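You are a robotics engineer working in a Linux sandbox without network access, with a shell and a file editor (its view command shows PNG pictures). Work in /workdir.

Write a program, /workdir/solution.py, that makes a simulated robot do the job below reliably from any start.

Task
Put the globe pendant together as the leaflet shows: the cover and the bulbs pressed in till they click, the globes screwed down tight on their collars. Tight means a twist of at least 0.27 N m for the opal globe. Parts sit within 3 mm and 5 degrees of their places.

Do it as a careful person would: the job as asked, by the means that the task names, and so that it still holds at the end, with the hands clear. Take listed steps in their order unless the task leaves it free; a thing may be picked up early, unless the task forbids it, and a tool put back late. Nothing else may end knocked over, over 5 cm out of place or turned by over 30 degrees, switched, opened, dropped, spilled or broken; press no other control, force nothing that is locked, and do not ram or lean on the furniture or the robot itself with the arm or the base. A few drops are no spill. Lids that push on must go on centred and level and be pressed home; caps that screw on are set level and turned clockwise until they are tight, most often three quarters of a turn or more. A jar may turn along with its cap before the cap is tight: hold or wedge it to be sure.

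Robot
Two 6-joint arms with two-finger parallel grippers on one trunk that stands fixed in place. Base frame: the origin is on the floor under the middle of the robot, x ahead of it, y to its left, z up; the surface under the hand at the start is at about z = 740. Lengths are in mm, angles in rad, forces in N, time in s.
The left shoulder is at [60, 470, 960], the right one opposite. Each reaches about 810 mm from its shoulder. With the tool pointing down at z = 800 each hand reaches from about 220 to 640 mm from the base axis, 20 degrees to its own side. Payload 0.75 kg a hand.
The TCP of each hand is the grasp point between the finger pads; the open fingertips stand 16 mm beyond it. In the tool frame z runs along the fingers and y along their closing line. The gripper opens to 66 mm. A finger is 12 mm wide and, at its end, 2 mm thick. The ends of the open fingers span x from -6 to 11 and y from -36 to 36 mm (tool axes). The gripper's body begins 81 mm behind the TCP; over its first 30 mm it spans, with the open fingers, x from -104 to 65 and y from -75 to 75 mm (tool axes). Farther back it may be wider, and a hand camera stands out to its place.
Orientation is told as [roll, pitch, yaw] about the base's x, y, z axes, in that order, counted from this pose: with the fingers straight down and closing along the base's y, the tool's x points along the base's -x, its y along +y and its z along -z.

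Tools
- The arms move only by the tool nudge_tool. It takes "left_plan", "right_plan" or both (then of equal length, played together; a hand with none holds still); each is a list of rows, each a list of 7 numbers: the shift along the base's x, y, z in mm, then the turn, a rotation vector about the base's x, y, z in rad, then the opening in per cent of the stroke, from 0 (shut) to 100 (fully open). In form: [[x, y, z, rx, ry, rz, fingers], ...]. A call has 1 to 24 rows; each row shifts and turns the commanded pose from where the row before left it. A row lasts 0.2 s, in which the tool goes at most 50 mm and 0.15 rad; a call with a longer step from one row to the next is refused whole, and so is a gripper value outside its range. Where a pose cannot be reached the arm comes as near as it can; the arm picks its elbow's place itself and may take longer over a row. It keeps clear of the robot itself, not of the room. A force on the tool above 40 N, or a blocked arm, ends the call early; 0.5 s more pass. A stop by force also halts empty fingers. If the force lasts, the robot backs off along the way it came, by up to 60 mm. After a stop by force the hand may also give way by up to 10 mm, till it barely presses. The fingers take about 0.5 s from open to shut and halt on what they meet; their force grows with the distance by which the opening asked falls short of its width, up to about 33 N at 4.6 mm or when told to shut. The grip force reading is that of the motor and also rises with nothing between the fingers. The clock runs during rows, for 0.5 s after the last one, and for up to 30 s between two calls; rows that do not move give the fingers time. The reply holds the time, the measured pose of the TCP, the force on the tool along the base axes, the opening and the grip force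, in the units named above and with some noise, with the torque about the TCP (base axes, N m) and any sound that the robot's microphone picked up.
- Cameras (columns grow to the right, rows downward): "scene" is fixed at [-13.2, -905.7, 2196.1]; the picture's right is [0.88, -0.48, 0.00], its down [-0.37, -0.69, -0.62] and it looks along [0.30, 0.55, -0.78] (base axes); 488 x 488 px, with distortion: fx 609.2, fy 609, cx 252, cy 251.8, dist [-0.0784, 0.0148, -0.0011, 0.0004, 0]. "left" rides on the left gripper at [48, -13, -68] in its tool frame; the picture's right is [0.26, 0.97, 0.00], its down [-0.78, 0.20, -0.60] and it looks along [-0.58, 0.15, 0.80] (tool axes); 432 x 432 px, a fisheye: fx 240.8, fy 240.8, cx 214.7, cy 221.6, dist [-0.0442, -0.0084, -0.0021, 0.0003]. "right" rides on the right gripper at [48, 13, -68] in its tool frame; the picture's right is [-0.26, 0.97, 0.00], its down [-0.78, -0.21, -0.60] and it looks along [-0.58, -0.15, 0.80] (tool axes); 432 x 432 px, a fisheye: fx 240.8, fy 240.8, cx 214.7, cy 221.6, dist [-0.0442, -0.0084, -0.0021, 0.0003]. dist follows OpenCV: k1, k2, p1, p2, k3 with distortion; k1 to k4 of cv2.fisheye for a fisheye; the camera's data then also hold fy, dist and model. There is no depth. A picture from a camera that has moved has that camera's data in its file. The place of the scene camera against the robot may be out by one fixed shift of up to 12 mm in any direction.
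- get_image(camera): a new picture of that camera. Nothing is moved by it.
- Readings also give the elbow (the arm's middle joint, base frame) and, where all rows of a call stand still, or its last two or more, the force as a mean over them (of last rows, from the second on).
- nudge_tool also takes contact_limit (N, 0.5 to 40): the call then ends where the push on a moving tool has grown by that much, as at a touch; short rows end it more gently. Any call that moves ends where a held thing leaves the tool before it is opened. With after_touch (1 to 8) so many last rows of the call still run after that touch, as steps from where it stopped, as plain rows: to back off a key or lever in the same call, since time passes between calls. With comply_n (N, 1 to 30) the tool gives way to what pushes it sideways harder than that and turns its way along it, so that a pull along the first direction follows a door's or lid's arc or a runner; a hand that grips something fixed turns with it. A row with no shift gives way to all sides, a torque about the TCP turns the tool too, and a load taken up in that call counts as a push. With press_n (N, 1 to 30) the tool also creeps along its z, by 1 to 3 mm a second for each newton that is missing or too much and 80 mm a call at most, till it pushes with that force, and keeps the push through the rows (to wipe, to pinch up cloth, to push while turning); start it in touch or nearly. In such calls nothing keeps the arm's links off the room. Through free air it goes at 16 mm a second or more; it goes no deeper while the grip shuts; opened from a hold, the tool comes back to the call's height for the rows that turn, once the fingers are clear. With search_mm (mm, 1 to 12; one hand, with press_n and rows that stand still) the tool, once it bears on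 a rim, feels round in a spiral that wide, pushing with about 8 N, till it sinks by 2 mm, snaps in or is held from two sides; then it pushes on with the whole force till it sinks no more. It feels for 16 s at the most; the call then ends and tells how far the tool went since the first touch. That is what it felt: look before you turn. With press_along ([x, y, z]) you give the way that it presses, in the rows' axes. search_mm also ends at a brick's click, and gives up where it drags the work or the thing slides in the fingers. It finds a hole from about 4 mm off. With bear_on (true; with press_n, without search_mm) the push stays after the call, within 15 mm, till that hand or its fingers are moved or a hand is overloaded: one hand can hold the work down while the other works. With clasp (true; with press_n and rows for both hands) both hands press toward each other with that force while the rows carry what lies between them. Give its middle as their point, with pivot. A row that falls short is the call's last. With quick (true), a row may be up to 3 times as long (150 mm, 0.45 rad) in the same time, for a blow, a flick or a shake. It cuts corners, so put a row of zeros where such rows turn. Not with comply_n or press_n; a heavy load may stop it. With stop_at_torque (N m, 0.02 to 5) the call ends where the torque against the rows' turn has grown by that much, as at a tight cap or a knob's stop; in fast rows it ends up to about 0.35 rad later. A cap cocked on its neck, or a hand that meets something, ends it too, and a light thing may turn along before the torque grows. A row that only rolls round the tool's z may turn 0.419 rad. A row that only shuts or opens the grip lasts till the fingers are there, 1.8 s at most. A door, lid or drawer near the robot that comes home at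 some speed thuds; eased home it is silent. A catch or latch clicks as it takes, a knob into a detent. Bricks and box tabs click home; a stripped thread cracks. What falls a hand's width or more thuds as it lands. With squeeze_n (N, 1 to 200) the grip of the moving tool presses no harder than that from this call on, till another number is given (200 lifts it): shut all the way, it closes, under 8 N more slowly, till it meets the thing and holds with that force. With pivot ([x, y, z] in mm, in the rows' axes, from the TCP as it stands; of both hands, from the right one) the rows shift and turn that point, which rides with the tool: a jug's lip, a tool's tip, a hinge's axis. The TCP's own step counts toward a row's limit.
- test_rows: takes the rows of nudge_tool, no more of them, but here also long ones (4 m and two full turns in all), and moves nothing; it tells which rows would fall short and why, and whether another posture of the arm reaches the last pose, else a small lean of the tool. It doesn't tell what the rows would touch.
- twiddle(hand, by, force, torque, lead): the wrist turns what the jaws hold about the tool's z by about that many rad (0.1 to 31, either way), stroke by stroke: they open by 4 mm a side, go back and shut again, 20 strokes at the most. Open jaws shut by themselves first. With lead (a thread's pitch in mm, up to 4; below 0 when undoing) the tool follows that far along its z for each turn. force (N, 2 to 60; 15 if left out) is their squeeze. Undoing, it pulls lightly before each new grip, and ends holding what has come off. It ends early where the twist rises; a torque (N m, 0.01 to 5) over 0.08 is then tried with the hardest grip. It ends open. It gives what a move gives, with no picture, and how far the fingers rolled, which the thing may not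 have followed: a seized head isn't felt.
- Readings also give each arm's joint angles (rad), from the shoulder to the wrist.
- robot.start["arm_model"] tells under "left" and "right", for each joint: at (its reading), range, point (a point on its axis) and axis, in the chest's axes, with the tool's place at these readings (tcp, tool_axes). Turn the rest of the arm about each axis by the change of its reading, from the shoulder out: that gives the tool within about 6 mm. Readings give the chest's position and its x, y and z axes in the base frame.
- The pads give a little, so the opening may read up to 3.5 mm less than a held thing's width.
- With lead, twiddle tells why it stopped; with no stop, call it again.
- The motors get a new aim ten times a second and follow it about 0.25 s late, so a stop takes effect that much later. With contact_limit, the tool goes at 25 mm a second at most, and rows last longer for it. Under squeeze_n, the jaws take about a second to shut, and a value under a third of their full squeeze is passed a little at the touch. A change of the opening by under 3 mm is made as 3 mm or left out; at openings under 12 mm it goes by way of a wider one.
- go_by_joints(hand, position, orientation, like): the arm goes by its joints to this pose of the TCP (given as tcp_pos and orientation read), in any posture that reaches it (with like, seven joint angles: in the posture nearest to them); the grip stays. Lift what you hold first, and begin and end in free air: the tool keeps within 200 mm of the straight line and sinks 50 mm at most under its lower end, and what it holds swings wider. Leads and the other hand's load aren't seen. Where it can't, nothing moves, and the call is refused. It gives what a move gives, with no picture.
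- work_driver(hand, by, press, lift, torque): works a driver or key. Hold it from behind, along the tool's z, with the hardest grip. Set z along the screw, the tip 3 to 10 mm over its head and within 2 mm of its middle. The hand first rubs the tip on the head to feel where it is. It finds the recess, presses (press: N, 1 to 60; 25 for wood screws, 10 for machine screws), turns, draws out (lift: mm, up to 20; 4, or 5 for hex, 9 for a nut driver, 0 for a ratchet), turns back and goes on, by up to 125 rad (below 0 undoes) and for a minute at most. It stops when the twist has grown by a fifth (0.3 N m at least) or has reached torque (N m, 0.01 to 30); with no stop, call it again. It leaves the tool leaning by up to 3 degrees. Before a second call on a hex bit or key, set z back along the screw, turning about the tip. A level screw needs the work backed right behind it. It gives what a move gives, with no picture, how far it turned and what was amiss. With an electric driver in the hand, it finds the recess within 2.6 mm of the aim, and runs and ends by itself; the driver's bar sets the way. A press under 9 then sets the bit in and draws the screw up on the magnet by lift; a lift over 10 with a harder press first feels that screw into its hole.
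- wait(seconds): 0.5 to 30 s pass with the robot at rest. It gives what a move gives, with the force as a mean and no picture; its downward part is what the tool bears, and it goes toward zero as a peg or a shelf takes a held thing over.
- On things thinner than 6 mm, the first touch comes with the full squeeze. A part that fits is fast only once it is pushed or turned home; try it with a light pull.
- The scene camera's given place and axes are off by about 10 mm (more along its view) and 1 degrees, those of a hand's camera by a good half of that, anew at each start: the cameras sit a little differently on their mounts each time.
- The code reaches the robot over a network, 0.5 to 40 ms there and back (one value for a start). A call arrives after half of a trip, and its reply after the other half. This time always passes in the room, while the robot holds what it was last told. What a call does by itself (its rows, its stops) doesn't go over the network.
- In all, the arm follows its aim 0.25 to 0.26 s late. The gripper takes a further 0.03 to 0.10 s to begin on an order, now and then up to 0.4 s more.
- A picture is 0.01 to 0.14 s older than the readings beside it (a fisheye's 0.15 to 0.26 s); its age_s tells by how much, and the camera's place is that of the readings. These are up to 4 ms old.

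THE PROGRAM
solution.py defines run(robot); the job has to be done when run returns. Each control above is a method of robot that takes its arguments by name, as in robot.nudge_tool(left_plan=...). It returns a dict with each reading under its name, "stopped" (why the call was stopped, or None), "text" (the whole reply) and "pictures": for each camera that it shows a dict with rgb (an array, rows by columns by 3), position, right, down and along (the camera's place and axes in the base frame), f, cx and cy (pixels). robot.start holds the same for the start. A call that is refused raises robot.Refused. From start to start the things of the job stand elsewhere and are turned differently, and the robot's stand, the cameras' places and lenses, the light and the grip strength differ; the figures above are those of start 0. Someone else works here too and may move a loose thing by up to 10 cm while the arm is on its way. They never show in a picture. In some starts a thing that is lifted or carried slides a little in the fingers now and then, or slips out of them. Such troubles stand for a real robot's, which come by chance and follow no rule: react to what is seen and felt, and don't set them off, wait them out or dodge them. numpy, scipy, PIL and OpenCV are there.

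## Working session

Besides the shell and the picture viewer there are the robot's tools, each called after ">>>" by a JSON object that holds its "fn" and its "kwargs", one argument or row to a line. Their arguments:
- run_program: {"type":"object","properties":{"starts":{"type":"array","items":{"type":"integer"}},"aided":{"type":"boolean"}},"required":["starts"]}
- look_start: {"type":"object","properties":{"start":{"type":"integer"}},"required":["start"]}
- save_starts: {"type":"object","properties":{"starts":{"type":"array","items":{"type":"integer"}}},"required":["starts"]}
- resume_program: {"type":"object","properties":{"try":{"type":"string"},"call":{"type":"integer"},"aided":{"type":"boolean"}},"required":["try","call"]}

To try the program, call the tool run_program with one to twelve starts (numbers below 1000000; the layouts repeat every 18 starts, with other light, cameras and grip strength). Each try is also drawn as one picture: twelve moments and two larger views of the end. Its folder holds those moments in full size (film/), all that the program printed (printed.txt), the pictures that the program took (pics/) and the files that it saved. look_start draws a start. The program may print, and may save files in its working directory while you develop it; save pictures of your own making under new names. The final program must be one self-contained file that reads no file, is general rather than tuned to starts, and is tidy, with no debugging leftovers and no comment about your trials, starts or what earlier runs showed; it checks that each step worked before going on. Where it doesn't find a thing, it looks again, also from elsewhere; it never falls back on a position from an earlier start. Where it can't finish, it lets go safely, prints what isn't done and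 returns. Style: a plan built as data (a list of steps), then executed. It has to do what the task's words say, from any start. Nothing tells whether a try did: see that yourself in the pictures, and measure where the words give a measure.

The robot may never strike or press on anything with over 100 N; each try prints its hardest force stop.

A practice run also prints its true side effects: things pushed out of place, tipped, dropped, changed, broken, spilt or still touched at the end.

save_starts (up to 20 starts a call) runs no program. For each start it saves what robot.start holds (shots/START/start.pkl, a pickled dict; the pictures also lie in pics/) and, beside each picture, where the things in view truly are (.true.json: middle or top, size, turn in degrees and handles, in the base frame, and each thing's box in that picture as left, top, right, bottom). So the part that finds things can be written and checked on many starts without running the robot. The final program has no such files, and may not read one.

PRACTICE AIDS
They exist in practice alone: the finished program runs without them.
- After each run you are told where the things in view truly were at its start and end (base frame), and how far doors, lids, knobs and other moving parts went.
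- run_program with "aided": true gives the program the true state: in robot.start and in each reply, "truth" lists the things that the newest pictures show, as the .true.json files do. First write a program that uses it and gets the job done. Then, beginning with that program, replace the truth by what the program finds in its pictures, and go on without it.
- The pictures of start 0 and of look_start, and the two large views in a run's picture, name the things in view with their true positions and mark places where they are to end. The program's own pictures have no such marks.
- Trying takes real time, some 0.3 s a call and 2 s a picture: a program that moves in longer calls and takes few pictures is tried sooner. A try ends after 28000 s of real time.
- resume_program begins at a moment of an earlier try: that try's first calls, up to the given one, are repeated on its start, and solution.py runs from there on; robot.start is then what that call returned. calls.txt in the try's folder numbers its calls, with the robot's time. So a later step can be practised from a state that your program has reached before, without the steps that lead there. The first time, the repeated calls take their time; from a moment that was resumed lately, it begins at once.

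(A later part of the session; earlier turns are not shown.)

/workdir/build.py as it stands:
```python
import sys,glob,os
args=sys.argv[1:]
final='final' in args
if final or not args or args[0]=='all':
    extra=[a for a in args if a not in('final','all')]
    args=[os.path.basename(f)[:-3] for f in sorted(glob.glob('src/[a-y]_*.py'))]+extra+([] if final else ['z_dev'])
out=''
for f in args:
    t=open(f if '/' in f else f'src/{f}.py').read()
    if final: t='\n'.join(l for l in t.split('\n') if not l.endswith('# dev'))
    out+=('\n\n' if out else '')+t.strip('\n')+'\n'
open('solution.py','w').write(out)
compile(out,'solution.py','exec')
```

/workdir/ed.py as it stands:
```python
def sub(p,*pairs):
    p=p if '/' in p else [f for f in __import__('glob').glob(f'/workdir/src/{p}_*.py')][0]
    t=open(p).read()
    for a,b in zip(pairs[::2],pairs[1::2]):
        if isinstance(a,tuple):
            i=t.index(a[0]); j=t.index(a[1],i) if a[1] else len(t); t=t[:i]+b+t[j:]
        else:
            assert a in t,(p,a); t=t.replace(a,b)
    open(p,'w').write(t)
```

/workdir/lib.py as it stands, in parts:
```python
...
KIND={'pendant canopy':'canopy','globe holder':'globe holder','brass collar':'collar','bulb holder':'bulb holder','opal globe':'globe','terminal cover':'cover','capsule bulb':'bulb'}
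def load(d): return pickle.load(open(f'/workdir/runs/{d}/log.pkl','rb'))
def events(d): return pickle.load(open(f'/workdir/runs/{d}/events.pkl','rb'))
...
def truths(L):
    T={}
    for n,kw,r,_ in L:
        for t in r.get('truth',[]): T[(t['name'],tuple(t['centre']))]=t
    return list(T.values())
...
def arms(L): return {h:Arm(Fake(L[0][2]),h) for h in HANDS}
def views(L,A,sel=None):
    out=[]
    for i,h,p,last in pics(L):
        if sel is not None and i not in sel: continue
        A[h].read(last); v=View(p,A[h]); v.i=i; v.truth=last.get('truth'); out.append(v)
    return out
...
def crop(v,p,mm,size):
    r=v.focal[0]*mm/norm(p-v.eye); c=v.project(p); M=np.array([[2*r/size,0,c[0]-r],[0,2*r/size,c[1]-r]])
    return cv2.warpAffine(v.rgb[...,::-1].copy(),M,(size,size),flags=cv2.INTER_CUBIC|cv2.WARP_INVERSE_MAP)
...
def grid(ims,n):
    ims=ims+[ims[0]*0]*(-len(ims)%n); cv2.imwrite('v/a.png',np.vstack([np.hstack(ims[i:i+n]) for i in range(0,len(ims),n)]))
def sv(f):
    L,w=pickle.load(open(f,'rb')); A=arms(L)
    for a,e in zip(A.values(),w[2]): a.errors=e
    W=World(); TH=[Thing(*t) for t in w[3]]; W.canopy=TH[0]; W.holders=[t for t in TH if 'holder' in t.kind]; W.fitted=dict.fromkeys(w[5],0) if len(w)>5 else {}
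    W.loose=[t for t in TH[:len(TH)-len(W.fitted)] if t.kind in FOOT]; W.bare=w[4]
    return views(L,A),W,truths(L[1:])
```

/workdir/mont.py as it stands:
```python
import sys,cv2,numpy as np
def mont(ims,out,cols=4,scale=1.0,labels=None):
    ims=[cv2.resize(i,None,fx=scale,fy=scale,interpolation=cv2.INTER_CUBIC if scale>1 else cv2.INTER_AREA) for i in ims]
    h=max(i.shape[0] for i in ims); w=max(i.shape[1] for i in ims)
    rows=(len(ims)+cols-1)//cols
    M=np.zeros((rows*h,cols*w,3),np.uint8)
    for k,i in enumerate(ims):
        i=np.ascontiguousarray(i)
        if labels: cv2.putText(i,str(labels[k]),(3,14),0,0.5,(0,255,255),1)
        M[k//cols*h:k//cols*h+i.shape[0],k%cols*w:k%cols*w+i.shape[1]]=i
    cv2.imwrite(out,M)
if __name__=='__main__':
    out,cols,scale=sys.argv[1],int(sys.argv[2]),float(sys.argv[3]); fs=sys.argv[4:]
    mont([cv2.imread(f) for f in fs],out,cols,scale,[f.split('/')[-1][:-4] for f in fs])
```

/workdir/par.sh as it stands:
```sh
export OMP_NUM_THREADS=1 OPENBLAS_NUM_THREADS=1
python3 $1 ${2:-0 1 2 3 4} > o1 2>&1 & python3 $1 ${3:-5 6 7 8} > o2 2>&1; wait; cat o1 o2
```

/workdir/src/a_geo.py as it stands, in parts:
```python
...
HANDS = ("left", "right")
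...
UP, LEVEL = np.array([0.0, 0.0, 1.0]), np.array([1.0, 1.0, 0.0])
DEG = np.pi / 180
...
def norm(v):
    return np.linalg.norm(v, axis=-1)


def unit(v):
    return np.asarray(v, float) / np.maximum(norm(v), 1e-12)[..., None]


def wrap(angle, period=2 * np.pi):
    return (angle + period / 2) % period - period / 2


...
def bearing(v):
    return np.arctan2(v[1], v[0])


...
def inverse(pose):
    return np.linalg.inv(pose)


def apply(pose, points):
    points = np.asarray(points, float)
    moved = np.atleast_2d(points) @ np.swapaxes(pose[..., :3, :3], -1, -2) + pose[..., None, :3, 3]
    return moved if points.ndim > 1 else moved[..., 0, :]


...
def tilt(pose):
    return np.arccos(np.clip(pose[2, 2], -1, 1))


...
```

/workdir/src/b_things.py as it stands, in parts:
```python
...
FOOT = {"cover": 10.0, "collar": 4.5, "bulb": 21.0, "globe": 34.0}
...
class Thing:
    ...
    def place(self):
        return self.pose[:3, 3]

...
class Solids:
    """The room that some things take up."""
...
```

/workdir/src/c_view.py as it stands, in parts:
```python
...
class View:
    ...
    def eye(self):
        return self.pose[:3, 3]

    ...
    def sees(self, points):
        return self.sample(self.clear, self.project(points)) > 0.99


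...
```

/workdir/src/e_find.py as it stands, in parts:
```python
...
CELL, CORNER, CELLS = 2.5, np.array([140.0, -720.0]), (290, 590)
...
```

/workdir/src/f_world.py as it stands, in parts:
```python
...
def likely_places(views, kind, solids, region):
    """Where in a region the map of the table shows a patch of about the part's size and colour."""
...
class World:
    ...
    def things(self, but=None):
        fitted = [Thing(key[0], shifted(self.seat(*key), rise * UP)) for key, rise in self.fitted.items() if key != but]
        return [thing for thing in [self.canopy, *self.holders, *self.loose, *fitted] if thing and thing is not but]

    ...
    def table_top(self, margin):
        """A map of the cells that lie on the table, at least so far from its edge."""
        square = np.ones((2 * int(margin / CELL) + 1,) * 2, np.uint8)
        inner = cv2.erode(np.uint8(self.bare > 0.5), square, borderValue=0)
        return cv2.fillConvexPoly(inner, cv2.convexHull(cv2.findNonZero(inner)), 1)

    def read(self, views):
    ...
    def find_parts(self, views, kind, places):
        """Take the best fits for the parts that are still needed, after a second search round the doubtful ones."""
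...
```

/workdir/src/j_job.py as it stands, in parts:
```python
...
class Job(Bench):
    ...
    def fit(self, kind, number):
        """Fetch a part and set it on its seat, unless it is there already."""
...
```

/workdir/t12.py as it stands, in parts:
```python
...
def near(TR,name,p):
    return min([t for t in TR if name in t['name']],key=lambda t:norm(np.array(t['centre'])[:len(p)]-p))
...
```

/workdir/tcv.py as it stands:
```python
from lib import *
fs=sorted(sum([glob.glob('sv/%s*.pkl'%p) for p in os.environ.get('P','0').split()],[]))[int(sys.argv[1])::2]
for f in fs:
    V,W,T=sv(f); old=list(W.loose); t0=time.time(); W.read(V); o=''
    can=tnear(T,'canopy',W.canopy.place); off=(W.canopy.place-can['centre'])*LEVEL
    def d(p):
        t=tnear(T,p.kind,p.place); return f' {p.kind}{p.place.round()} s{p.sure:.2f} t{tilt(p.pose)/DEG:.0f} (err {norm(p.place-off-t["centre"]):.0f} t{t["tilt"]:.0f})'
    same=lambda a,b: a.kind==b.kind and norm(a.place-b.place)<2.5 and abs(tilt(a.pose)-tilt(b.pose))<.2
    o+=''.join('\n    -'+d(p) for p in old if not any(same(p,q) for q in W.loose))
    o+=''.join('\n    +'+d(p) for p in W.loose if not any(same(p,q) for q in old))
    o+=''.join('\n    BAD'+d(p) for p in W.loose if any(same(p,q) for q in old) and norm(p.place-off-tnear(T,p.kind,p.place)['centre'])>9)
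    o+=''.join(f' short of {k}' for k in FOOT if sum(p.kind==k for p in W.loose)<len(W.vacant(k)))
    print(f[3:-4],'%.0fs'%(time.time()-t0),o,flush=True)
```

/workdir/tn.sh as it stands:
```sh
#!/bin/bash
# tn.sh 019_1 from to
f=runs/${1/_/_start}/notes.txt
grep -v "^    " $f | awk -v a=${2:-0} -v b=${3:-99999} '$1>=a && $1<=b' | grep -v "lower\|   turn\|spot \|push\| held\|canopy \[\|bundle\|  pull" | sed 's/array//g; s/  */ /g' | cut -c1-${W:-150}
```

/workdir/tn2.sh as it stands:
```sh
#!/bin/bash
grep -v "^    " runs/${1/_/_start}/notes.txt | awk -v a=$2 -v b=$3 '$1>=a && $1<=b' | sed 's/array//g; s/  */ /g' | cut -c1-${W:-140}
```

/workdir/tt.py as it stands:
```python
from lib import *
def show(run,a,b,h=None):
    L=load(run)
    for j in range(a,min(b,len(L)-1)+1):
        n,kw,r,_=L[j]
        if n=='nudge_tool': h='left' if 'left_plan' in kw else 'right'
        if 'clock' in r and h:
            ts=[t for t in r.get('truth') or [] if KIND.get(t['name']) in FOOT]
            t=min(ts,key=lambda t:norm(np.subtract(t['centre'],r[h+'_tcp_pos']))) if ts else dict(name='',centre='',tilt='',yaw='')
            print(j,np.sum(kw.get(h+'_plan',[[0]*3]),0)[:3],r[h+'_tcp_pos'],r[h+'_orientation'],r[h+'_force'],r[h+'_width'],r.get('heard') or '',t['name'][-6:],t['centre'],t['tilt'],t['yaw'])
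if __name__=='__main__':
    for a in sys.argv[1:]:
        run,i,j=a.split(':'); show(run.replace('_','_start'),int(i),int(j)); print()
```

```bash
cd /workdir && cat > /tmp/e7.py <<'EOF'
from ed import sub
sub('f', '''                region = self.table_top(20) if kind == "bulb" else 1  # slits beside the table look much like bulbs
                self.find_parts(views, kind, places + likely_places(views, kind, Solids(self.things()), region))
''', '''                self.find_parts(views, kind, places + likely_places(views, kind, Solids(self.things())))
''', ('    def table_top(self', '    def read(self, views)'), '''    def from_edge(self, place):
        """How far a place lies inside the table's edge."""
        top = cv2.morphologyEx(np.uint8(self.bare > 0.5), cv2.MORPH_OPEN, np.ones((17, 17), np.uint8), borderValue=0)
        return cv2.pointPolygonTest(cv2.convexHull(np.float32(CORNER + CELL * np.argwhere(top))), place[:2], True)

''', '''def likely_places(views, kind, solids, region):
    """Where in a region the map''', '''def likely_places(views, kind, solids):
    """Where the map''',
'''        scores.append(score * region)
''', '''        scores.append(score)
''', '''                yield fit
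''', '''                if kind == "bulb" and tilt(fit.pose) > 45 * DEG:  # bright edges and slits look much like a lying bulb
                    fit.sure -= 0.12 if self.from_edge(fit.place) > 8 else 0.4
                yield fit
''')
EOF
PYTHONPATH=. python3 /tmp/e7.py; P="019_start2_ 020_start8_232 023_start25_236 019_start12_666 020_start4_1201 022_start22_486 023_start18 023_start33" sh par.sh tcv.py 0 1
```

```text
019_start12_666 13s 
    - bulb[842. 624. 745.] s0.44 t92 (err 886 t0)
    - bulb[689. 621. 746.] s0.44 t91 (err 819 t0) short of bulb
019_start2_585 15s 
    - bulb[817. 657. 749.] s0.52 t89 (err 788 t0) short of bulb
019_start2_725 15s  short of bulb
020_start8_232 19s 
    - bulb[832. 660. 755.] s0.42 t89 (err 892 t0) short of bulb
023_start18_1063 16s 
    - bulb[596. 613. 751.] s0.54 t90 (err 477 t0) short of bulb
023_start18_1543 14s 
023_start18_676 16s 
023_start25_236 21s 
    - bulb[ 721. -680.  743.] s0.65 t89 (err 263 t0)
    + bulb[ 606. -186.  761.] s0.66 t0 (err 0 t0)
019_start2_454 12s 
    - bulb[843. 659. 747.] s0.42 t89 (err 802 t0) short of bulb
019_start2_63 15s 
020_start4_1201 16s 
    - bulb[178. 567. 745.] s0.45 t90 (err 607 t0) short of bulb
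022_start22_486 16s 
    - bulb[ 689. -659.  747.] s0.60 t88 (err 293 t0)
    + bulb[ 436. -461.  765.] s0.62 t0 (err 5 t0)
023_start18_1205 16s 
023_start18_63 19s 
023_start18_820 17s 
023_start33_63 17s 
```

```bash
cd /workdir && cat > t.py <<'EOF'
from lib import *
ims=[]
for f in sorted(glob.glob('sv/*.pkl')):
    L,w=pickle.load(open(f,'rb')); T=truths(L[1:]); TH=[Thing(*t) for t in w[3]]
    for t in T:
        k=KIND.get(t['name'])
        if k in FOOT and t['centre'][2]<810 and not any(p.kind==k and norm(p.place-t['centre'])<14 for p in TH):
            print(f[3:-4],k,t['centre'],t['tilt'])
            if k=='bulb':
                V,W,_=sv(f); p=np.array(t['centre']); near=sorted((v for v in V if v.sees(p)),key=lambda v:norm(v.eye-p)); print('   views',len(near))
                ims+=([crop(v,p,60,200) for v in near[:3]]+[np.zeros((200,200,3),np.uint8)]*3)[:3]
grid(ims,6)
EOF
python3 t.py
```

```text
019_start12_338 collar [321.0, 85.0, 744.0] 0
019_start12_63 collar [321.0, 85.0, 744.0] 0
019_start12_666 bulb [411.0, -152.0, 761.0] 0
   views 9
019_start1_1211 collar [244.0, 61.0, 744.0] 0
020_start13_210 collar [343.0, 280.0, 744.0] 0
020_start13_63 collar [343.0, 280.0, 744.0] 0
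020_start8_232 bulb [622.0, -297.0, 761.0] 0
   views 12
020_start9_1616 globe [216.0, 65.0, 772.0] 153
022_start22_486 bulb [433.0, -464.0, 761.0] 0
   views 8
023_start18_1063 bulb [225.0, -33.0, 748.0] 91
   views 1
023_start25_135 cover [677.0, -241.0, 750.0] 0
023_start25_236 bulb [603.0, -185.0, 761.0] 0
   views 10
023_start25_63 cover [677.0, -241.0, 750.0] 0
```

```bash
cd /workdir && python3 build.py final && python3 tu.py; python3 build.py all
```

```text
undefined set()
2087 lines
```

>>> {"fn": "run_program", "kwargs": {
  "starts": [29,36,21,35,32],
  "aided": true
}}

```text
start 29: the program ran to its end; ended at 2098 s after 1640 calls; force stops 0; side effects: none; picture: runs/024_start29/film.png
truly, at the start (base frame, mm): pendant canopy middle [562.0, 104.0, 803.0], turned -82.0 degrees; brass collar middle [443.0, 249.0, 744.0], turned -36.0 degrees; brass collar middle [431.0, -39.0, 744.0], turned 68.0 degrees; brass collar middle [318.0, 370.0, 744.0], turned -134.0 degrees; brass collar middle [615.0, -188.0, 744.0], turned -117.0 degrees; terminal cover middle [308.0, 118.0, 750.0], turned -98.0 degrees; capsule bulb middle [387.0, -192.0, 761.0], turned 110.0 degrees; opal globe middle [498.0, 458.0, 786.0], turned -66.0 degrees; capsule bulb middle [336.0, -60.0, 761.0], turned -15.0 degrees; opal globe middle [378.0, 151.0, 772.0], turned 0.0 degrees; capsule bulb middle [404.0, -284.0, 761.0], turned -39.0 degrees; opal globe middle [329.0, 247.0, 772.0], turned 94.0 degrees; capsule bulb middle [494.0, -329.0, 761.0], turned -90.0 degrees; opal globe middle [633.0, 468.0, 772.0], turned 9.0 degrees; globe holder middle [495.0, 418.0, 752.0], turned -90.0 degrees; bulb holder middle [490.0, -220.0, 750.0], turned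 -90.0 degrees
truly, at the end (base frame, mm): pendant canopy middle [551.0, 107.0, 803.0], turned -83.0 degrees; brass collar middle [558.0, 48.0, 854.0], turned 176.0 degrees; brass collar middle [544.0, 166.0, 854.0], turned 86.0 degrees; brass collar middle [534.0, 256.0, 819.0], turned 15.0 degrees; brass collar middle [569.0, -42.0, 819.0], turned -128.0 degrees; terminal cover middle [551.0, 107.0, 766.0], turned 97.0 degrees; opal globe middle [558.0, 47.0, 891.0], turned 128.0 degrees; opal globe middle [568.0, -42.0, 856.0], turned -45.0 degrees; opal globe middle [544.0, 166.0, 891.0], turned -122.0 degrees; opal globe middle [534.0, 256.0, 856.0], turned -24.0 degrees; globe holder middle [495.0, 418.0, 752.0], turned -90.0 degrees; bulb holder middle [490.0, -220.0, 750.0], turned -90.0 degrees
Globe 1 is tight, at a twist of 0.54 N m.
Globe 2 is tight, at a twist of 0.71 N m.
Globe 3 is tight, at a twist of 0.82 N m.
Globe 4 is tight, at a twist of 0.61 N m.
The pendant is put together.
real 3112 s, cpu 70 s, 1640 calls, 165 pics (258 s)

start 36: the program ran to its end; ended at 2503 s after 1842 calls; force stops 0; side effects: none; picture: runs/024_start36/film.png
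truly, at the start (base frame, mm): pendant canopy middle [545.0, 8.0, 803.0], turned -93.0 degrees; brass collar middle [305.0, 156.0, 744.0], turned 113.0 degrees; brass collar middle [373.0, 60.0, 744.0], turned -79.0 degrees; brass collar middle [397.0, -59.0, 744.0], turned 50.0 degrees; brass collar middle [642.0, 98.0, 744.0], turned 86.0 degrees; terminal cover middle [707.0, -176.0, 750.0], turned 0.0 degrees; capsule bulb middle [336.0, 36.0, 747.0], turned -40.0 degrees; opal globe middle [568.0, 627.0, 765.0], turned -7.0 degrees; capsule bulb middle [682.0, -120.0, 761.0], turned 102.0 degrees; opal globe middle [383.0, 133.0, 772.0], turned -173.0 degrees; capsule bulb middle [445.0, -321.0, 761.0], turned 23.0 degrees; opal globe middle [687.0, 412.0, 772.0], turned -137.0 degrees; capsule bulb middle [487.0, -282.0, 761.0], turned 174.0 degrees; opal globe middle [272.0, 396.0, 768.0], turned 23.0 degrees; globe holder middle [537.0, 347.0, 752.0], turned -112.0 degrees
truly, at the end (base frame, mm): pendant canopy middle [493.0, 5.0, 803.0], turned -93.0 degrees; brass collar middle [502.0, 155.0, 819.0], turned 67.0 degrees; brass collar middle [489.0, -56.0, 854.0], turned -103.0 degrees; brass collar middle [484.0, -146.0, 819.0], turned 38.0 degrees; brass collar middle [497.0, 64.0, 854.0], turned 35.0 degrees; terminal cover middle [493.0, 5.0, 766.0], turned -93.0 degrees; opal globe middle [321.0, -9.0, 768.0], turned -67.0 degrees; capsule bulb middle [496.0, 65.0, 879.0], turned 87.0 degrees; opal globe middle [484.0, -145.0, 856.0], turned 124.0 degrees; opal globe middle [502.0, 154.0, 856.0], turned -178.0 degrees; opal globe middle [489.0, -55.0, 891.0], turned 41.0 degrees; bulb holder middle [540.0, -320.0, 750.0], turned -90.0 degrees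; globe holder middle [537.0, 347.0, 752.0], turned -112.0 degrees
While trying to press bulb 2 in: the bulb did not go in.
While trying to press bulb 2 in: things round a bulb have moved.
While trying to press bulb 2 in: the bulb did not go in.
While trying to press bulb 2 in: things round a bulb have moved.
While trying to press bulb 4 in: things round a bulb have moved.
Globe 1 is tight, at a twist of 0.55 N m.
Globe 2 is tight, at a twist of 0.55 N m.
Globe 3 is tight, at a twist of 0.54 N m.
DEV STOP things round a globe have moved 1806 STEP set globe 4 on
real 3558 s, cpu 145 s, 1842 calls, 258 pics (375 s)

start 21: the program ran to its end; ended at 2103 s after 1665 calls; force stops 0; side effects: none; picture: runs/024_start21/film.png
truly, at the start (base frame, mm): pendant canopy middle [549.0, 115.0, 803.0], turned 88.0 degrees; brass collar middle [449.0, 250.0, 744.0], turned -177.0 degrees; brass collar middle [282.0, 46.0, 744.0], turned 130.0 degrees; brass collar middle [386.0, 112.0, 744.0], turned 154.0 degrees; brass collar middle [434.0, 26.0, 744.0], turned 30.0 degrees; terminal cover middle [341.0, -82.0, 750.0], turned 64.0 degrees; capsule bulb middle [628.0, -104.0, 761.0], turned -35.0 degrees; opal globe middle [417.0, 423.0, 786.0], turned 38.0 degrees; capsule bulb middle [430.0, -303.0, 761.0], turned -117.0 degrees; opal globe middle [488.0, 538.0, 772.0], turned 91.0 degrees; capsule bulb middle [365.0, 45.0, 761.0], turned 36.0 degrees; opal globe middle [340.0, 239.0, 772.0], turned 63.0 degrees; capsule bulb middle [468.0, -345.0, 761.0], turned 88.0 degrees; opal globe middle [616.0, 522.0, 772.0], turned -24.0 degrees; globe holder middle [495.0, 410.0, 752.0], turned -90.0 degrees; bulb holder middle [384.0, -241.0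, 750.0], turned -81.0 degrees
truly, at the end (base frame, mm): pendant canopy middle [537.0, 117.0, 803.0], turned 86.0 degrees; brass collar middle [549.0, 266.0, 819.0], turned 130.0 degrees; brass collar middle [542.0, 177.0, 854.0], turned 147.0 degrees; brass collar middle [532.0, 58.0, 854.0], turned -150.0 degrees; brass collar middle [526.0, -32.0, 819.0], turned 2.0 degrees; terminal cover middle [537.0, 117.0, 766.0], turned 86.0 degrees; opal globe middle [542.0, 177.0, 891.0], turned -119.0 degrees; opal globe middle [549.0, 267.0, 856.0], turned -54.0 degrees; opal globe middle [526.0, -32.0, 856.0], turned -84.0 degrees; opal globe middle [533.0, 57.0, 891.0], turned -168.0 degrees; globe holder middle [495.0, 410.0, 752.0], turned -90.0 degrees; bulb holder middle [384.0, -241.0, 750.0], turned -81.0 degrees
While trying to press bulb 4 in: things round a bulb have moved.
Globe 1 is tight, at a twist of 0.64 N m.
Globe 2 is tight, at a twist of 0.60 N m.
Globe 3 is tight, at a twist of 0.56 N m.
Globe 4 is tight, at a twist of 0.59 N m.
The pendant is put together.
real 3042 s, cpu 81 s, 1665 calls, 193 pics (307 s)

start 35: the program ran to its end; ended at 2115 s after 1617 calls; force stops 0; side effects: none; picture: runs/024_start35/film.png
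truly, at the start (base frame, mm): pendant canopy middle [514.0, -51.0, 803.0], turned -90.0 degrees; brass collar middle [364.0, -163.0, 744.0], turned 110.0 degrees; brass collar middle [357.0, 107.0, 744.0], turned -57.0 degrees; brass collar middle [604.0, -170.0, 744.0], turned 170.0 degrees; brass collar middle [279.0, 5.0, 744.0], turned -11.0 degrees; terminal cover middle [405.0, -94.0, 750.0], turned 11.0 degrees; capsule bulb middle [466.0, -503.0, 761.0], turned 83.0 degrees; opal globe middle [386.0, 368.0, 772.0], turned 94.0 degrees; capsule bulb middle [390.0, -433.0, 761.0], turned -107.0 degrees; opal globe middle [546.0, 375.0, 772.0], turned 169.0 degrees; capsule bulb middle [428.0, -294.0, 761.0], turned -35.0 degrees; opal globe middle [432.0, 270.0, 786.0], turned -71.0 degrees; capsule bulb middle [558.0, -448.0, 761.0], turned 126.0 degrees; opal globe middle [635.0, 216.0, 772.0], turned -161.0 degrees; bulb holder middle [545.0, -357.0, 750.0], turned -105.0 degrees; globe holder middle [472.0, 260.0, 752.0], turned -87.0 degrees
truly, at the end (base frame, mm): pendant canopy middle [507.0, -50.0, 803.0], turned -89.0 degrees; brass collar middle [508.0, -110.0, 854.0], turned 112.0 degrees; brass collar middle [503.0, 100.0, 819.0], turned -37.0 degrees; brass collar middle [510.0, -199.0, 819.0], turned 138.0 degrees; brass collar middle [506.0, 10.0, 854.0], turned 57.0 degrees; terminal cover middle [507.0, -50.0, 766.0], turned -90.0 degrees; opal globe middle [505.0, 10.0, 891.0], turned -180.0 degrees; opal globe middle [503.0, 100.0, 856.0], turned 129.0 degrees; opal globe middle [508.0, -110.0, 891.0], turned 6.0 degrees; opal globe middle [510.0, -200.0, 856.0], turned 78.0 degrees; globe holder middle [472.0, 260.0, 752.0],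 turned -87.0 degrees; bulb holder middle [545.0, -357.0, 750.0], turned -105.0 degrees
While trying to set collar 2 on: the left arm was stopped in row 4 (left hand): the held thing left the tool; the commanded pose is now the measured one.
While trying to set collar 3 on: things round a collar have moved.
Globe 1 is tight, at a twist of 0.64 N m.
Globe 2 is tight, at a twist of 0.50 N m.
Globe 3 is tight, at a twist of 0.54 N m.
Globe 4 is tight, at a twist of 0.49 N m.
The pendant is put together.
real 2975 s, cpu 98 s, 1617 calls, 198 pics (320 s)

start 32: the program ran to its end; ended at 2091 s after 1738 calls; force stops 0; side effects: none; picture: runs/024_start32/film.png
truly, at the start (base frame, mm): pendant canopy middle [610.0, -114.0, 803.0], turned -86.0 degrees; brass collar middle [388.0, -54.0, 744.0], turned 123.0 degrees; brass collar middle [319.0, 198.0, 744.0], turned 113.0 degrees; brass collar middle [507.0, -105.0, 744.0], turned -89.0 degrees; brass collar middle [463.0, -21.0, 744.0], turned 79.0 degrees; terminal cover middle [591.0, -389.0, 750.0], turned -59.0 degrees; capsule bulb middle [532.0, -421.0, 761.0], turned -162.0 degrees; opal globe middle [638.0, 320.0, 772.0], turned -79.0 degrees; capsule bulb middle [359.0, -111.0, 761.0], turned -105.0 degrees; opal globe middle [413.0, 290.0, 786.0], turned -66.0 degrees; capsule bulb middle [474.0, -518.0, 761.0], turned 118.0 degrees; opal globe middle [530.0, 227.0, 786.0], turned -42.0 degrees; capsule bulb middle [469.0, -349.0, 761.0], turned -127.0 degrees; opal globe middle [353.0, 35.0, 772.0], turned 63.0 degrees; bulb holder middle [423.0, -259.0, 750.0], turned -71.0 degrees; globe holder middle [457.0, 273.0, 752.0], turned -89.0 degrees
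truly, at the end (base frame, mm): pendant canopy middle [600.0, -114.0, 803.0], turned -85.0 degrees; brass collar middle [605.0, -174.0, 854.0], turned 136.0 degrees; brass collar middle [586.0, 35.0, 819.0], turned -26.0 degrees; brass collar middle [613.0, -264.0, 819.0], turned -108.0 degrees; brass collar middle [593.0, -55.0, 854.0], turned 30.0 degrees; terminal cover middle [600.0, -114.0, 766.0], turned -85.0 degrees; opal globe middle [585.0, 35.0, 856.0], turned 178.0 degrees; opal globe middle [594.0, -55.0, 891.0], turned 20.0 degrees; opal globe middle [605.0, -174.0, 891.0], turned 140.0 degrees; opal globe middle [614.0, -264.0, 856.0], turned 13.0 degrees; bulb holder middle [423.0, -259.0, 750.0], turned -71.0 degrees; globe holder middle [457.0, 273.0, 752.0], turned -89.0 degrees
Globe 1 is tight, at a twist of 0.62 N m.
Globe 2 is tight, at a twist of 0.53 N m.
Globe 3 is tight, at a twist of 0.63 N m.
Globe 4 is tight, at a twist of 0.72 N m.
The pendant is put together.
real 3076 s, cpu 73 s, 1738 calls, 176 pics (289 s)
```

```bash
cd /workdir; ./tn.sh 024_36 430 1130 | cut -c1-125; ./tn.sh 024_36 1800 1900 | cut -c1-125; grep -B14 "SETBACK" runs/024_start21/notes.txt | grep -v lower | cut -c1-130; grep "PICK.*bulb" runs/024_start21/notes.txt
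```

```text
444 HEARD snap
449 STEP press bulb 2 in
457 inspect bulb [332.1 38.8 746.5] t92 y139 0.13158943 TRUE [ 3.9 -2.8 0.5] y-40 t91
469 inspect bulb [332.1 37.8 746.5] t91 y-34 0.55848926 TRUE [ 3.9 -1.8 0.5] y-40 t91
479 inspect bulb [332. 37.8 746.7] t91 y-34 0.35267174 TRUE [ 4. -1.8 0.3] y-40 t91
490 inspect bulb [331.7 36.9 746.7] t91 y-34 0.006332934 TRUE [ 4.3 -0.9 0.3] y-40 t91
490 PICK left bulb [331.7 36.9 746.7] cost 3.55 lean -30->61 open 26.00
508 gripped 13.00 [-1. 0.8 0. ] TRUE [5.5 1.1 2.7] y-171 t91
531 SEARCH [-3.4 1.2 -7. ] ['the left tool went since the first touch: [1.1, -0.8, -2.3]'] TRUE [ 2.3 -2.1 8.9] y172 t10
549 SEARCH [-0.5 1.1 -7.6] ['the left tool went since the first touch: [-1.1, 0.5, -1.4]'] TRUE [ 0.4 -2. 8.8] y174 t9
575 SETBACK the bulb did not go in
594 SETBACK things round a bulb have moved
658 SURVEY 
658 STEP press bulb 2 in
666 inspect bulb [356.7 293.9 746.3] t89 y96 0.32479206 TRUE [-2.7 -0.9 1.7] y-89 t91
675 inspect bulb [350.5 292.4 746.4] t90 y96 1.0614622 TRUE [3.5 0.6 1.6] y-89 t91
675 PICK left bulb [350.5 292.4 746.4] cost 5.87 lean -25->65 open 26.00
692 gripped 12.70 [ 0.8 -0.6 0.9] TRUE [0.8 1.7 1.3] y-86 t91
711 SEARCH [ 6.1 4.7 -8.9] ['the left tool went since the first touch: [-7.3, -4.3, -0.6]'] TRUE [-3.4 -5.3 9.3] y-5 t10
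726 SEARCH [-1.4 0.7 -7.6] ['the left tool went since the first touch: [-0.4, 0.3, -0.7]'] TRUE [ 3.7 -1.3 9.1] y-5 t8
752 SETBACK the bulb did not go in
775 SETBACK things round a bulb have moved
841 SURVEY 
841 STEP press bulb 2 in
849 inspect bulb [326.4 217.5 745.7] t89 y-66 0.3013725 TRUE [-0.4 -1.5 2.3] y-71 t91
857 inspect bulb [323.6 216.7 746.6] t91 y-71 2.8112369 TRUE [ 2.4 -0.7 1.4] y-71 t91
857 PICK left bulb [323.6 216.7 746.6] cost 3.99 lean -30->61 open 26.00
874 gripped 13.00 [-0.5 0.2 -0. ] TRUE [ 1.6 -0.9 1. ] y-71 t91
893 HEARD snap
898 STEP press bulb 3 in
907 inspect bulb [ 484.7 -280.5 761. ] t1 y-5 0.98143196 TRUE [ 2.3 -1.5 0. ] y174 t0
916 inspect bulb [ 484.4 -280.3 761. ] t0 y-7 2.0230975 TRUE [ 2.6 -1.7 0. ] y174 t0
916 PICK right bulb [ 484.4 -280.3 761. ] cost 0.93 lean 30->30 open 31.00
933 gripped 13.00 [ 1.8 -0.7 1.2] TRUE [ 2.1 -2.6 0.3] y174 t0
958 HEARD snap
963 STEP press bulb 4 in
971 inspect bulb [ 678.3 -117.9 762.3] t8 y16 0.1745076 TRUE [ 3.7 -2.1 -1.3] y102 t0
980 SETBACK things round a bulb have moved
1046 SURVEY 
1046 STEP press bulb 4 in
1052 inspect bulb [ 678.8 -117.8 761.5] t7 y15 0.70392543 TRUE [ 3.2 -2.2 -0.5] y102 t0
1061 inspect bulb [ 677.9 -118.5 761. ] t1 y103 0.08404404 TRUE [ 4.1 -1.5 0. ] y102 t0
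1070 inspect bulb [ 679.3 -117.9 761. ] t1 y102 1.1003373 TRUE [ 2.7 -2.1 0. ] y102 t0
1070 PICK right bulb [ 679.3 -117.9 761. ] cost 2.77 lean 40->40 open 31.00
1090 gripped 13.00 [2.3 0.3 2.2] TRUE [ 2.8 -0.7 0.1] y103 t0
1113 HEARD snap
1118 STEP set globe 1 on
1126 inspect globe [380.1 134.3 774. ] t2 y90 23.87 TRUE [ 2.9 -1.3 0. ] y-173 t0
1126 PICK right globe [380.1 134.3 774. ] cost 1.33 lean 35->35 open 66.00
1806 CHECK globe 2 [0.3 0.3 1. ] tilt 0.34 0.86 1.00 TRUE [ 2.4 -1.6 0.8] y41 t0
1806 STEP set globe 4 on
1806 PICK left globe [563.8 626.5 764.5] cost 2.83 lean -20->39 open 66.00
1823 gripped 57.70 [ 0.2 -0.2 1. ] TRUE [4.7 0.7 2.9] y-7 t78
1843 SETBACK things round a globe have moved
574 gripped 13.10 [1.4 0.8 1.8] TRUE [-3.3 -8.4 -0.1] y-35 t0
579 held [ 0.  -0.3 -0.4] [ 0.5  0.  -0.7] 0.67 66 68 w 13.10 
582 held [ 0.  0. -0.] [-0.  0. -0.] 0.67 66 75 w 13.10 
607 spot bulb [ 7.8 -0.3 -0.3] 0.14 0.80 0.23
607 SETBACK things round a bulb have moved
339 PICK right bulb [ 473.  -338.8  761. ] cost 1.00 lean 30->30 open 31.00
407 PICK left bulb [365.8  49.3 761. ] cost 1.07 lean 15->15 open 31.00
469 PICK right bulb [ 434.6 -296.6  761. ] cost 3.91 lean 45->45 open 31.00
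554 PICK right bulb [631.1 -95.3 761. ] cost 10.12 lean 30->30 open 31.00
690 PICK right bulb [347.9  -5.5 746.6] cost 20.33 lean -25->65 open 22.00
760 PICK left bulb [327.   1. 761.] cost 0.99 lean 30->30 open 31.00
```

```bash
cd /workdir && python3 tt.py 024_21:582:604 024_36:578:591 024_36:757:772 024_36:1822:1841 | cut -c1-170; ./tn2.sh 024_36 1823 1843 | grep -v lower;./tn2.sh 024_36 963 980; grep -n "inspect globe \[56" runs/024_start36/notes.txt; grep -h "PARKED bulb" runs/024*/notes.txt
```

```text
582 [-28.   10.9 -85.6] [330.3, -13.9, 780.3] [0.096, -0.525, 2.548] [-5.5, -8.2, 2.7] 13.1  e bulb [327.0, -8.0, 767.0] 2 85.0
583 [ 1.4  1.6 -4. ] [331.0, -13.2, 776.5] [0.096, -0.525, 2.55] [-6.4, -8.5, 2.2] 13.1  e bulb [328.0, -8.0, 763.0] 2 85.0
584 [ 0.9  1.2 -2.3] [333.4, -10.5, 774.9] [0.087, -0.525, 2.554] [-7.6, -8.5, 3.0] 13.1  e bulb [330.0, -5.0, 761.0] 2 85.0
585 [-0.5 -0.5 -1.4] [333.5, -10.4, 774.8] [0.087, -0.525, 2.554] [-5.4, -7.2, 3.5] 13.1  e bulb [330.0, -5.0, 761.0] 2 85.0
586 [-0.6 -0.6 -1.4] [333.2, -9.8, 774.8] [0.085, -0.525, 2.554] [-2.0, -2.5, 4.4] 13.1  e bulb [331.0, -4.0, 761.0] 2 84.0
587 [ 1.2 -2.4 -1.4] [333.3, -9.6, 774.7] [0.08, -0.529, 2.557] [2.1, 2.7, 6.0] 13.1  e bulb [331.0, -4.0, 761.0] 2 85.0
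588 [-0.5 -1.1 -1.3] [333.4, -9.9, 774.6] [0.075, -0.536, 2.559] [5.8, 7.2, 8.0] 13.1  e bulb [331.0, -4.0, 761.0] 2 84.0
589 [0.  0.  1.2] [333.3, -9.9, 774.6] [0.073, -0.536, 2.559] [7.5, 8.3, 6.5] 13.1  e bulb [331.0, -4.0, 761.0] 2 84.0
590 [0.  0.  1.2] [333.2, -10.0, 774.6] [0.073, -0.536, 2.559] [8.6, 9.3, 6.6] 13.1  e bulb [331.0, -4.0, 761.0] 2 84.0
591 [0.  0.  1.2] [333.1, -10.2, 774.7] [0.073, -0.536, 2.559] [8.4, 9.8, 5.0] 13.1  e bulb [330.0, -4.0, 761.0] 2 84.0
592 [0.  0.  1.2] [332.9, -10.8, 774.8] [0.075, -0.536, 2.559] [7.9, 8.6, 4.9] 13.1  e bulb [330.0, -5.0, 761.0] 2 84.0
593 [0.  0.  1.2] [332.9, -10.9, 774.8] [0.077, -0.535, 2.558] [4.9, 5.1, 3.0] 13.1  e bulb [330.0, -5.0, 761.0] 2 84.0
594 [0.  0.  1.2] [332.8, -11.0, 774.8] [0.077, -0.535, 2.557] [4.3, 5.9, 3.2] 13.1  e bulb [330.0, -5.0, 761.0] 2 84.0
595 [0.  0.  1.2] [332.7, -11.2, 774.8] [0.077, -0.535, 2.557] [7.7, 8.6, 1.0] 13.1  e bulb [330.0, -5.0, 761.0] 2 84.0
596 [0.  0.  1.2] [332.0, -11.9, 774.5] [0.082, -0.536, 2.557] [7.2, 9.6, 1.2] 13.1  e bulb [329.0, -6.0, 761.0] 2 85.0
597 [0.  0.  1.2] [331.6, -12.9, 774.8] [0.089, -0.534, 2.554] [3.5, 3.9, 0.7] 13.1  e bulb [329.0, -7.0, 761.0] 2 85.0
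598 [0.  0.  1.2] [331.4, -13.1, 774.8] [0.089, -0.534, 2.552] [7.6, 9.3, 0.1] 13.1  e bulb [329.0, -7.0, 761.0] 2 85.0
599 [0.  0.  1.2] [331.2, -13.7, 774.9] [0.094, -0.534, 2.55] [2.1, 5.2, -0.6] 13.1  e bulb [328.0, -8.0, 761.0] 2 84.0
600 [0.  0.  1.2] [331.2, -13.8, 774.9] [0.094, -0.532, 2.55] [6.7, 7.3, -1.4] 13.1  e bulb [328.0, -8.0, 761.0] 2 84.0
601 [0. 0. 0.] [331.2, -13.9, 775.1] [0.094, -0.532, 2.55] [-4.8, -5.1, 0.7] 17.1  e bulb [346.0, -10.0, 748.0] 91 81.0
602 [0. 0. 0.] [331.1, -14.0, 775.1] [0.094, -0.534, 2.552] [-3.9, -4.7, -0.1] 31.0  e bulb [346.0, -10.0, 748.0] 91 81.0
603 [ 5.5  4.6 38.9] [333.4, -12.3, 804.4] [0.08, -0.525, 2.561] [1.0, 2.0, -4.6] 31.0  e bulb [346.0, -10.0, 748.0] 91 81.0
604 [ 24.1 -18.9  51.5] [357.9, -28.4, 856.1] [0.093, -0.527, 2.55] [0.2, 1.3, -4.7] 31.0  e bulb [346.0, -10.0, 748.0] 91 81.0

578 [ -38.4  152.1 -106.3] [414.7, 302.2, 841.4] [-0.072, 0.497, -1.443] [-5.4, 4.1, -0.2] 13.9  e bulb [414.0, 317.0, 840.0] 7 89.0
579 [-43.  -11.9  15.8] [371.5, 289.2, 857.9] [-0.053, -0.936, -2.969] [-6.3, 1.9, 1.3] 13.9  e bulb [371.0, 291.0, 847.0] 89 -80.0
580 [0 0 0] [371.6, 289.1, 857.9] [-0.05, -0.935, -2.97] [-5.8, 2.1, 1.8] 13.9  e bulb [371.0, 291.0, 847.0] 89 -80.0
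582 [-32.3   0.2 -77.7] [338.4, 288.9, 782.6] [-0.07, -0.939, -2.953] [-3.9, 1.7, 3.0] 13.9  e bulb [338.0, 291.0, 772.0] 90 -81.0
583 [-0.4  0.1 -4. ] [337.8, 289.3, 778.6] [-0.072, -0.94, -2.951] [-6.2, 1.6, 3.7] 13.9  e bulb [337.0, 291.0, 768.0] 90 -82.0
584 [-0.  -0.2 -3.9] [337.4, 289.7, 774.5] [-0.073, -0.941, -2.949] [-5.9, 2.4, 3.6] 13.9  e bulb [337.0, 291.0, 764.0] 90 -82.0
585 [-0.4 -2.2 -1.4] [337.7, 289.3, 772.4] [-0.073, -0.941, -2.948] [-5.8, 2.3, 3.3] 13.9  e bulb [337.0, 291.0, 762.0] 90 -82.0
586 [0.  0.  1.2] [338.2, 288.8, 772.5] [-0.071, -0.939, -2.951] [-5.5, 3.2, 2.2] 13.9  e bulb [337.0, 291.0, 762.0] 90 -81.0
587 [0.  0.  1.2] [338.2, 288.6, 772.7] [-0.071, -0.939, -2.951] [-4.3, 1.5, 1.8] 13.9  e bulb [337.0, 290.0, 762.0] 90 -81.0
588 [0. 0. 0.] [338.3, 288.5, 772.9] [-0.071, -0.939, -2.951] [-4.3, 1.5, 2.0] 18.9  e bulb [354.0, 293.0, 748.0] 91 -89.0
589 [0. 0. 0.] [338.3, 288.5, 773.0] [-0.071, -0.939, -2.951] [-4.3, 1.4, 1.1] 26.7  e bulb [354.0, 293.0, 748.0] 91 -89.0
590 [-1.8 -1.6 31.4] [337.3, 286.8, 796.9] [-0.072, -0.937, -2.943] [7.4, -2.2, -4.7] 26.7  e bulb [354.0, 293.0, 748.0] 91 -89.0
591 [36.   3.5 59.4] [370.2, 288.9, 853.6] [-0.078, -0.943, -2.941] [-1.1, -0.3, -4.6] 26.7  e bulb [354.0, 293.0, 748.0] 91 -89.0

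759 [-20.6 -23.9 -75.4] [342.6, 255.9, 785.5] [0.094, -1.01, -2.632] [-5.2, 2.2, 3.3] 13.0  e bulb [329.0, 247.0, 778.0] 52 159.0
760 [ 0.4  2.1 -4. ] [342.8, 256.3, 781.7] [0.1, -1.012, -2.639] [-6.0, 1.4, 4.3] 13.0  e bulb [329.0, 247.0, 774.0] 53 158.0
761 [-0.2  0.2 -3.9] [342.7, 256.6, 778.0] [0.099, -1.01, -2.639] [-4.9, 1.6, 3.1] 13.0  e bulb [329.0, 247.0, 770.0] 52 159.0
762 [-0.1  0.  -1.6] [342.5, 256.6, 776.1] [0.098, -1.01, -2.637] [-5.6, 1.2, 3.5] 13.0  e bulb [329.0, 247.0, 768.0] 53 159.0
763 [0.  0.  1.2] [342.9, 256.5, 775.8] [0.098, -1.01, -2.637] [-3.2, 1.0, 1.3] 13.0  e bulb [329.0, 247.0, 768.0] 53 159.0
764 [0.  0.  1.2] [343.0, 256.5, 775.8] [0.1, -1.01, -2.637] [-0.7, -0.3, 0.9] 13.0  e bulb [329.0, 247.0, 768.0] 52 159.0
765 [0.  0.  1.2] [343.0, 256.5, 775.8] [0.1, -1.01, -2.637] [0.3, -0.3, 0.3] 13.0  e bulb [329.0, 247.0, 768.0] 52 159.0
766 [0.  0.  1.2] [342.9, 256.6, 776.0] [0.098, -1.012, -2.637] [-0.4, 0.3, -1.8] 13.0  e bulb [329.0, 247.0, 768.0] 53 158.0
767 [0.  0.  1.2] [342.8, 256.6, 776.2] [0.098, -1.012, -2.637] [2.1, -1.4, -4.1] 13.0  e bulb [329.0, 247.0, 768.0] 53 158.0
768 [0.  0.  1.2] [342.6, 256.7, 776.6] [0.093, -1.014, -2.634] [2.5, -0.7, -2.8] 13.0  e bulb [329.0, 247.0, 769.0] 53 158.0
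769 [0. 0. 0.] [342.7, 256.6, 776.6] [0.093, -1.014, -2.634] [-2.4, 1.7, 0.5] 18.0  e bulb [324.0, 222.0, 748.0] 91 -71.0
770 [0. 0. 0.] [342.7, 256.6, 776.6] [0.093, -1.014, -2.634] [-1.8, 0.1, 0.7] 22.0  e bulb [326.0, 216.0, 748.0] 91 -71.0
771 [-3.1  2.5 30.7] [340.4, 258.9, 806.3] [0.101, -1.014, -2.642] [6.1, -2.4, -5.2] 22.0  e bulb [326.0, 216.0, 748.0] 91 -71.0
772 [29.3 17.5 53.8] [366.6, 276.6, 857.0] [0.1, -1.016, -2.635] [-0.6, -1.5, -4.7] 22.0  e bulb [326.0, 216.0, 748.0] 91 -71.0

1822 [0. 0. 0.] [566.9, 621.6, 767.9] [0.021, 0.342, -1.571] [1.8, -0.2, 4.6] 57.7   globe [568.0, 627.0, 765.0] 78 -7.0
1823 [ 7.8 -2.8 41.1] [566.6, 619.0, 788.8] [0.012, 0.337, -1.579] [2.8, 0.8, -5.8] 57.7   globe [568.0, 624.0, 785.0] 78 -7.0
1824 [-4.8  4.7  0.7] [566.6, 621.3, 791.7] [0.018, 0.342, -1.573] [10.5, 1.6, -5.0] 57.7   globe [568.0, 627.0, 788.0] 78 -7.0
1825 [ 2.7 -0.8 70.5] [567.0, 621.5, 858.5] [0.019, 0.342, -1.571] [1.5, -0.1, -5.3] 57.7   globe [568.0, 627.0, 855.0] 78 -7.0
1826 [0 0 0] [567.2, 621.5, 859.0] [0.019, 0.342, -1.569] [1.7, 0.5, -5.4] 57.7   globe [568.0, 627.0, 855.0] 78 -7.0
1828 [ -31.4 -405.1  138.4] [539.6, 218.6, 1013.4] [0.265, -0.141, -2.145] [-10.7, 4.5, -5.0] 57.7   globe [543.0, 221.0, 1007.0] 63 21.0
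1829 [-233.8 -246.1 -146.9] [307.6, -25.4, 867.9] [-0.033, -0.663, -2.63] [-1.7, 2.6, 1.9] 57.7   globe [309.0, -23.0, 860.0] 31 -8.0
1830 [0 0 0] [307.6, -25.4, 867.8] [-0.035, -0.663, -2.628] [-4.2, 5.6, 1.1] 57.7   globe [309.0, -23.0, 860.0] 31 -8.0
1832 [ 27.4  24.3 -85.9] [335.2, -1.9, 785.2] [-0.061, -0.668, -2.599] [1.9, -1.7, 2.3] 57.7   globe [336.0, 1.0, 778.0] 30 -8.0
1833 [-3.1 -2.3 -4. ] [335.2, -2.4, 782.1] [-0.061, -0.67, -2.594] [-1.0, 2.0, 4.1] 57.7   globe [336.0, 0.0, 775.0] 30 -7.0
1834 [-1.4 -0.4 -4. ] [335.2, -3.6, 782.1] [-0.056, -0.674, -2.59] [2.1, -0.1, 6.7] 57.4   globe [336.0, -1.0, 775.0] 31 -7.0
1835 [0.  0.  5.4] [335.1, -3.7, 782.1] [-0.056, -0.675, -2.59] [5.2, -4.1, 4.3] 57.4   globe [336.0, -1.0, 775.0] 31 -8.0
1836 [0.  0.  3.1] [335.0, -3.7, 782.1] [-0.056, -0.675, -2.59] [3.1, -3.5, 3.0] 57.4   globe [336.0, -1.0, 775.0] 31 -8.0
1837 [0. 0. 0.] [335.3, -4.0, 781.9] [-0.054, -0.674, -2.592] [5.4, -5.5, -0.1] 62.3   globe [320.0, -13.0, 768.0] 63 -70.0
1838 [0. 0. 0.] [335.5, -4.3, 781.6] [-0.051, -0.674, -2.592] [5.8, -5.7, -0.8] 66.0   globe [321.0, -9.0, 768.0] 62 -66.0
1839 [ 4.2 -4.  40.2] [331.7, -3.6, 806.0] [-0.082, -0.668, -2.581] [-0.2, -0.3, -4.6] 66.0   globe [321.0, -9.0, 768.0] 62 -67.0
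1840 [-24.7 -18.7  58.4] [310.0, -23.1, 861.7] [-0.059, -0.682, -2.588] [1.0, -0.9, -4.2] 66.0   globe [321.0, -9.0, 768.0] 62 -67.0
1841 [0 0 0] [310.1, -23.3, 862.2] [-0.058, -0.682, -2.59] [1.3, -2.2, -4.4] 66.0   globe [321.0, -9.0, 768.0] 62 -67.0

1823 gripped 57.70 [ 0.2 -0.2 1. ] TRUE [4.7 0.7 2.9] y-7 t78
1828 held [-0.1 -0. 0.1] [ 0. -0. -0.] 0.62 52 56 w 57.70 
1832 held [-0. 0. -0.] [ 0. -0. -0.] 0.68 57 62 w 57.70 
1843 spot globe [-15. -8.3 -3.3] 0.61 0.92 0.89
1843 SETBACK things round a globe have moved
963 STEP press bulb 4 in
967 spot bulb [-2.4 0.1 -0.1] 0.62 0.80 1.00
971 spot bulb [ 0.2 0.4 -1.1] 0.55 0.88 0.86
971 inspect bulb [ 678.3 -117.9 762.3] t8 y16 0.1745076 TRUE [ 3.7 -2.1 -1.3] y102 t0
977 spot bulb [ 0.4 -1. -0.1] 0.29 0.80 0.47
980 spot bulb [-0.7 0.2 -0.4] 0.27 0.84 0.43
980 SETBACK things round a bulb have moved
678:1313 inspect globe [563.2 626.  764.1] t66 y89 0.25 TRUE [4.8 1.  2.9] y-7 t78
681:1323 inspect globe [563.2 626.5 764.1] t78 y103 0.19 TRUE [4.8 0.5 2.9] y-7 t78
684:1333 inspect globe [563.3 626.4 764.4] t78 y103 0.19 TRUE [4.7 0.6 2.6] y-7 t78
687:1341 inspect globe [563.8 626.5 764.5] t59 y90 1.94 TRUE [4.2 0.5 2.5] y-7 t78
743 PARKED bulb [328.7   1.1 760.8] TRUE [-1.7 -5.1  0.2] y-176 t0
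646 PARKED bulb [329.4  -3.  760.9] TRUE [-2.4 -4.   0.1] y-90 t0
```

```bash
cd /workdir && cat > tcache2.py <<'EOF'
from lib import *
out=[]
for d in sorted(glob.glob('runs/019_start*')+glob.glob('runs/02*_start*')):
    r=d[5:]
    if not os.path.exists(d+'/events.pkl'): continue
    L=load(r); E=events(r); w=[e for e in E if e[0]=='world'][0]
    for e in E:
        if e[0]=='held' and e[2] in('bulb','globe'):
            j=e[1]
            if L[j][0]=='get_image': out.append((r,j,e[2],e[4],w[2],[dict(L[0][2],pictures={h:dict(rgb=L[0][2]['pictures'][h]['rgb'][::4,::4]) for h in HANDS}),L[j-1],L[j]]))
pickle.dump(out,open('held.pkl','wb')); print(len(out))
EOF
python3 tcache2.py; cat >> lib.py <<'EOF'
def helds(kind):
    for r,j,k,pose,err,(st,a,b) in pickle.load(open('held.pkl','rb')):
        if k!=kind: continue
        L=[('start',{},st,0),a,b]; A=arms(L)
        for arm,e in zip(A.values(),err): arm.errors=e
        v=views(L,A)[0]; T=[t for t in (a[2].get('truth') or [])+(b[2].get('truth') or []) if KIND.get(t['name'])==kind]
        if not T: continue
        P=v.arm.pose@pose; t=min(T,key=lambda t:norm(P[:3,3]-t['centre']))
        if norm(P[:3,3]-t['centre'])<15: yield r,j,v,P,t
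EOF
cat > t.py <<'EOF'
from lib import *
ims=[]; seen=set(); rows=[]
for r,j,v,P,t in helds('bulb'):
    if t['tilt']>20: continue
    err=wrap(bearing(P[:,0])-t['yaw']*DEG,np.pi)/DEG; eye=unit(apply(inverse(P),v.eye)); el=np.arcsin(eye[2])/DEG
    rows.append((r,j,err,el,bearing(eye)/DEG))
    if (r,j//25) in seen or (r,j//25-1) in seen: continue
    seen.add((r,j//25))
    if el<20 or abs(err)>30 or len(ims)%4==0:
        im=crop(v,apply(P,-8*UP),26,200); cv2.putText(im,'%s e%.0f el%.0f az%.0f'%(r[1:3]+r[9:],err,el,wrap(bearing(eye),np.pi)/DEG),(2,12),0,.42,(0,0,255),1); ims.append(im)
print(len(rows),np.percentile([r[3] for r in rows],[0,10,50,90,100]),np.percentile([abs(r[2]) for r in rows],[50,80,90,95]))
grid(ims[:30],6)
EOF
python3 t.py
```

```text
794
415 [-36.3  13.2  36.   57.8  75.1] [1.2 2.3 3.4 4.5]
```

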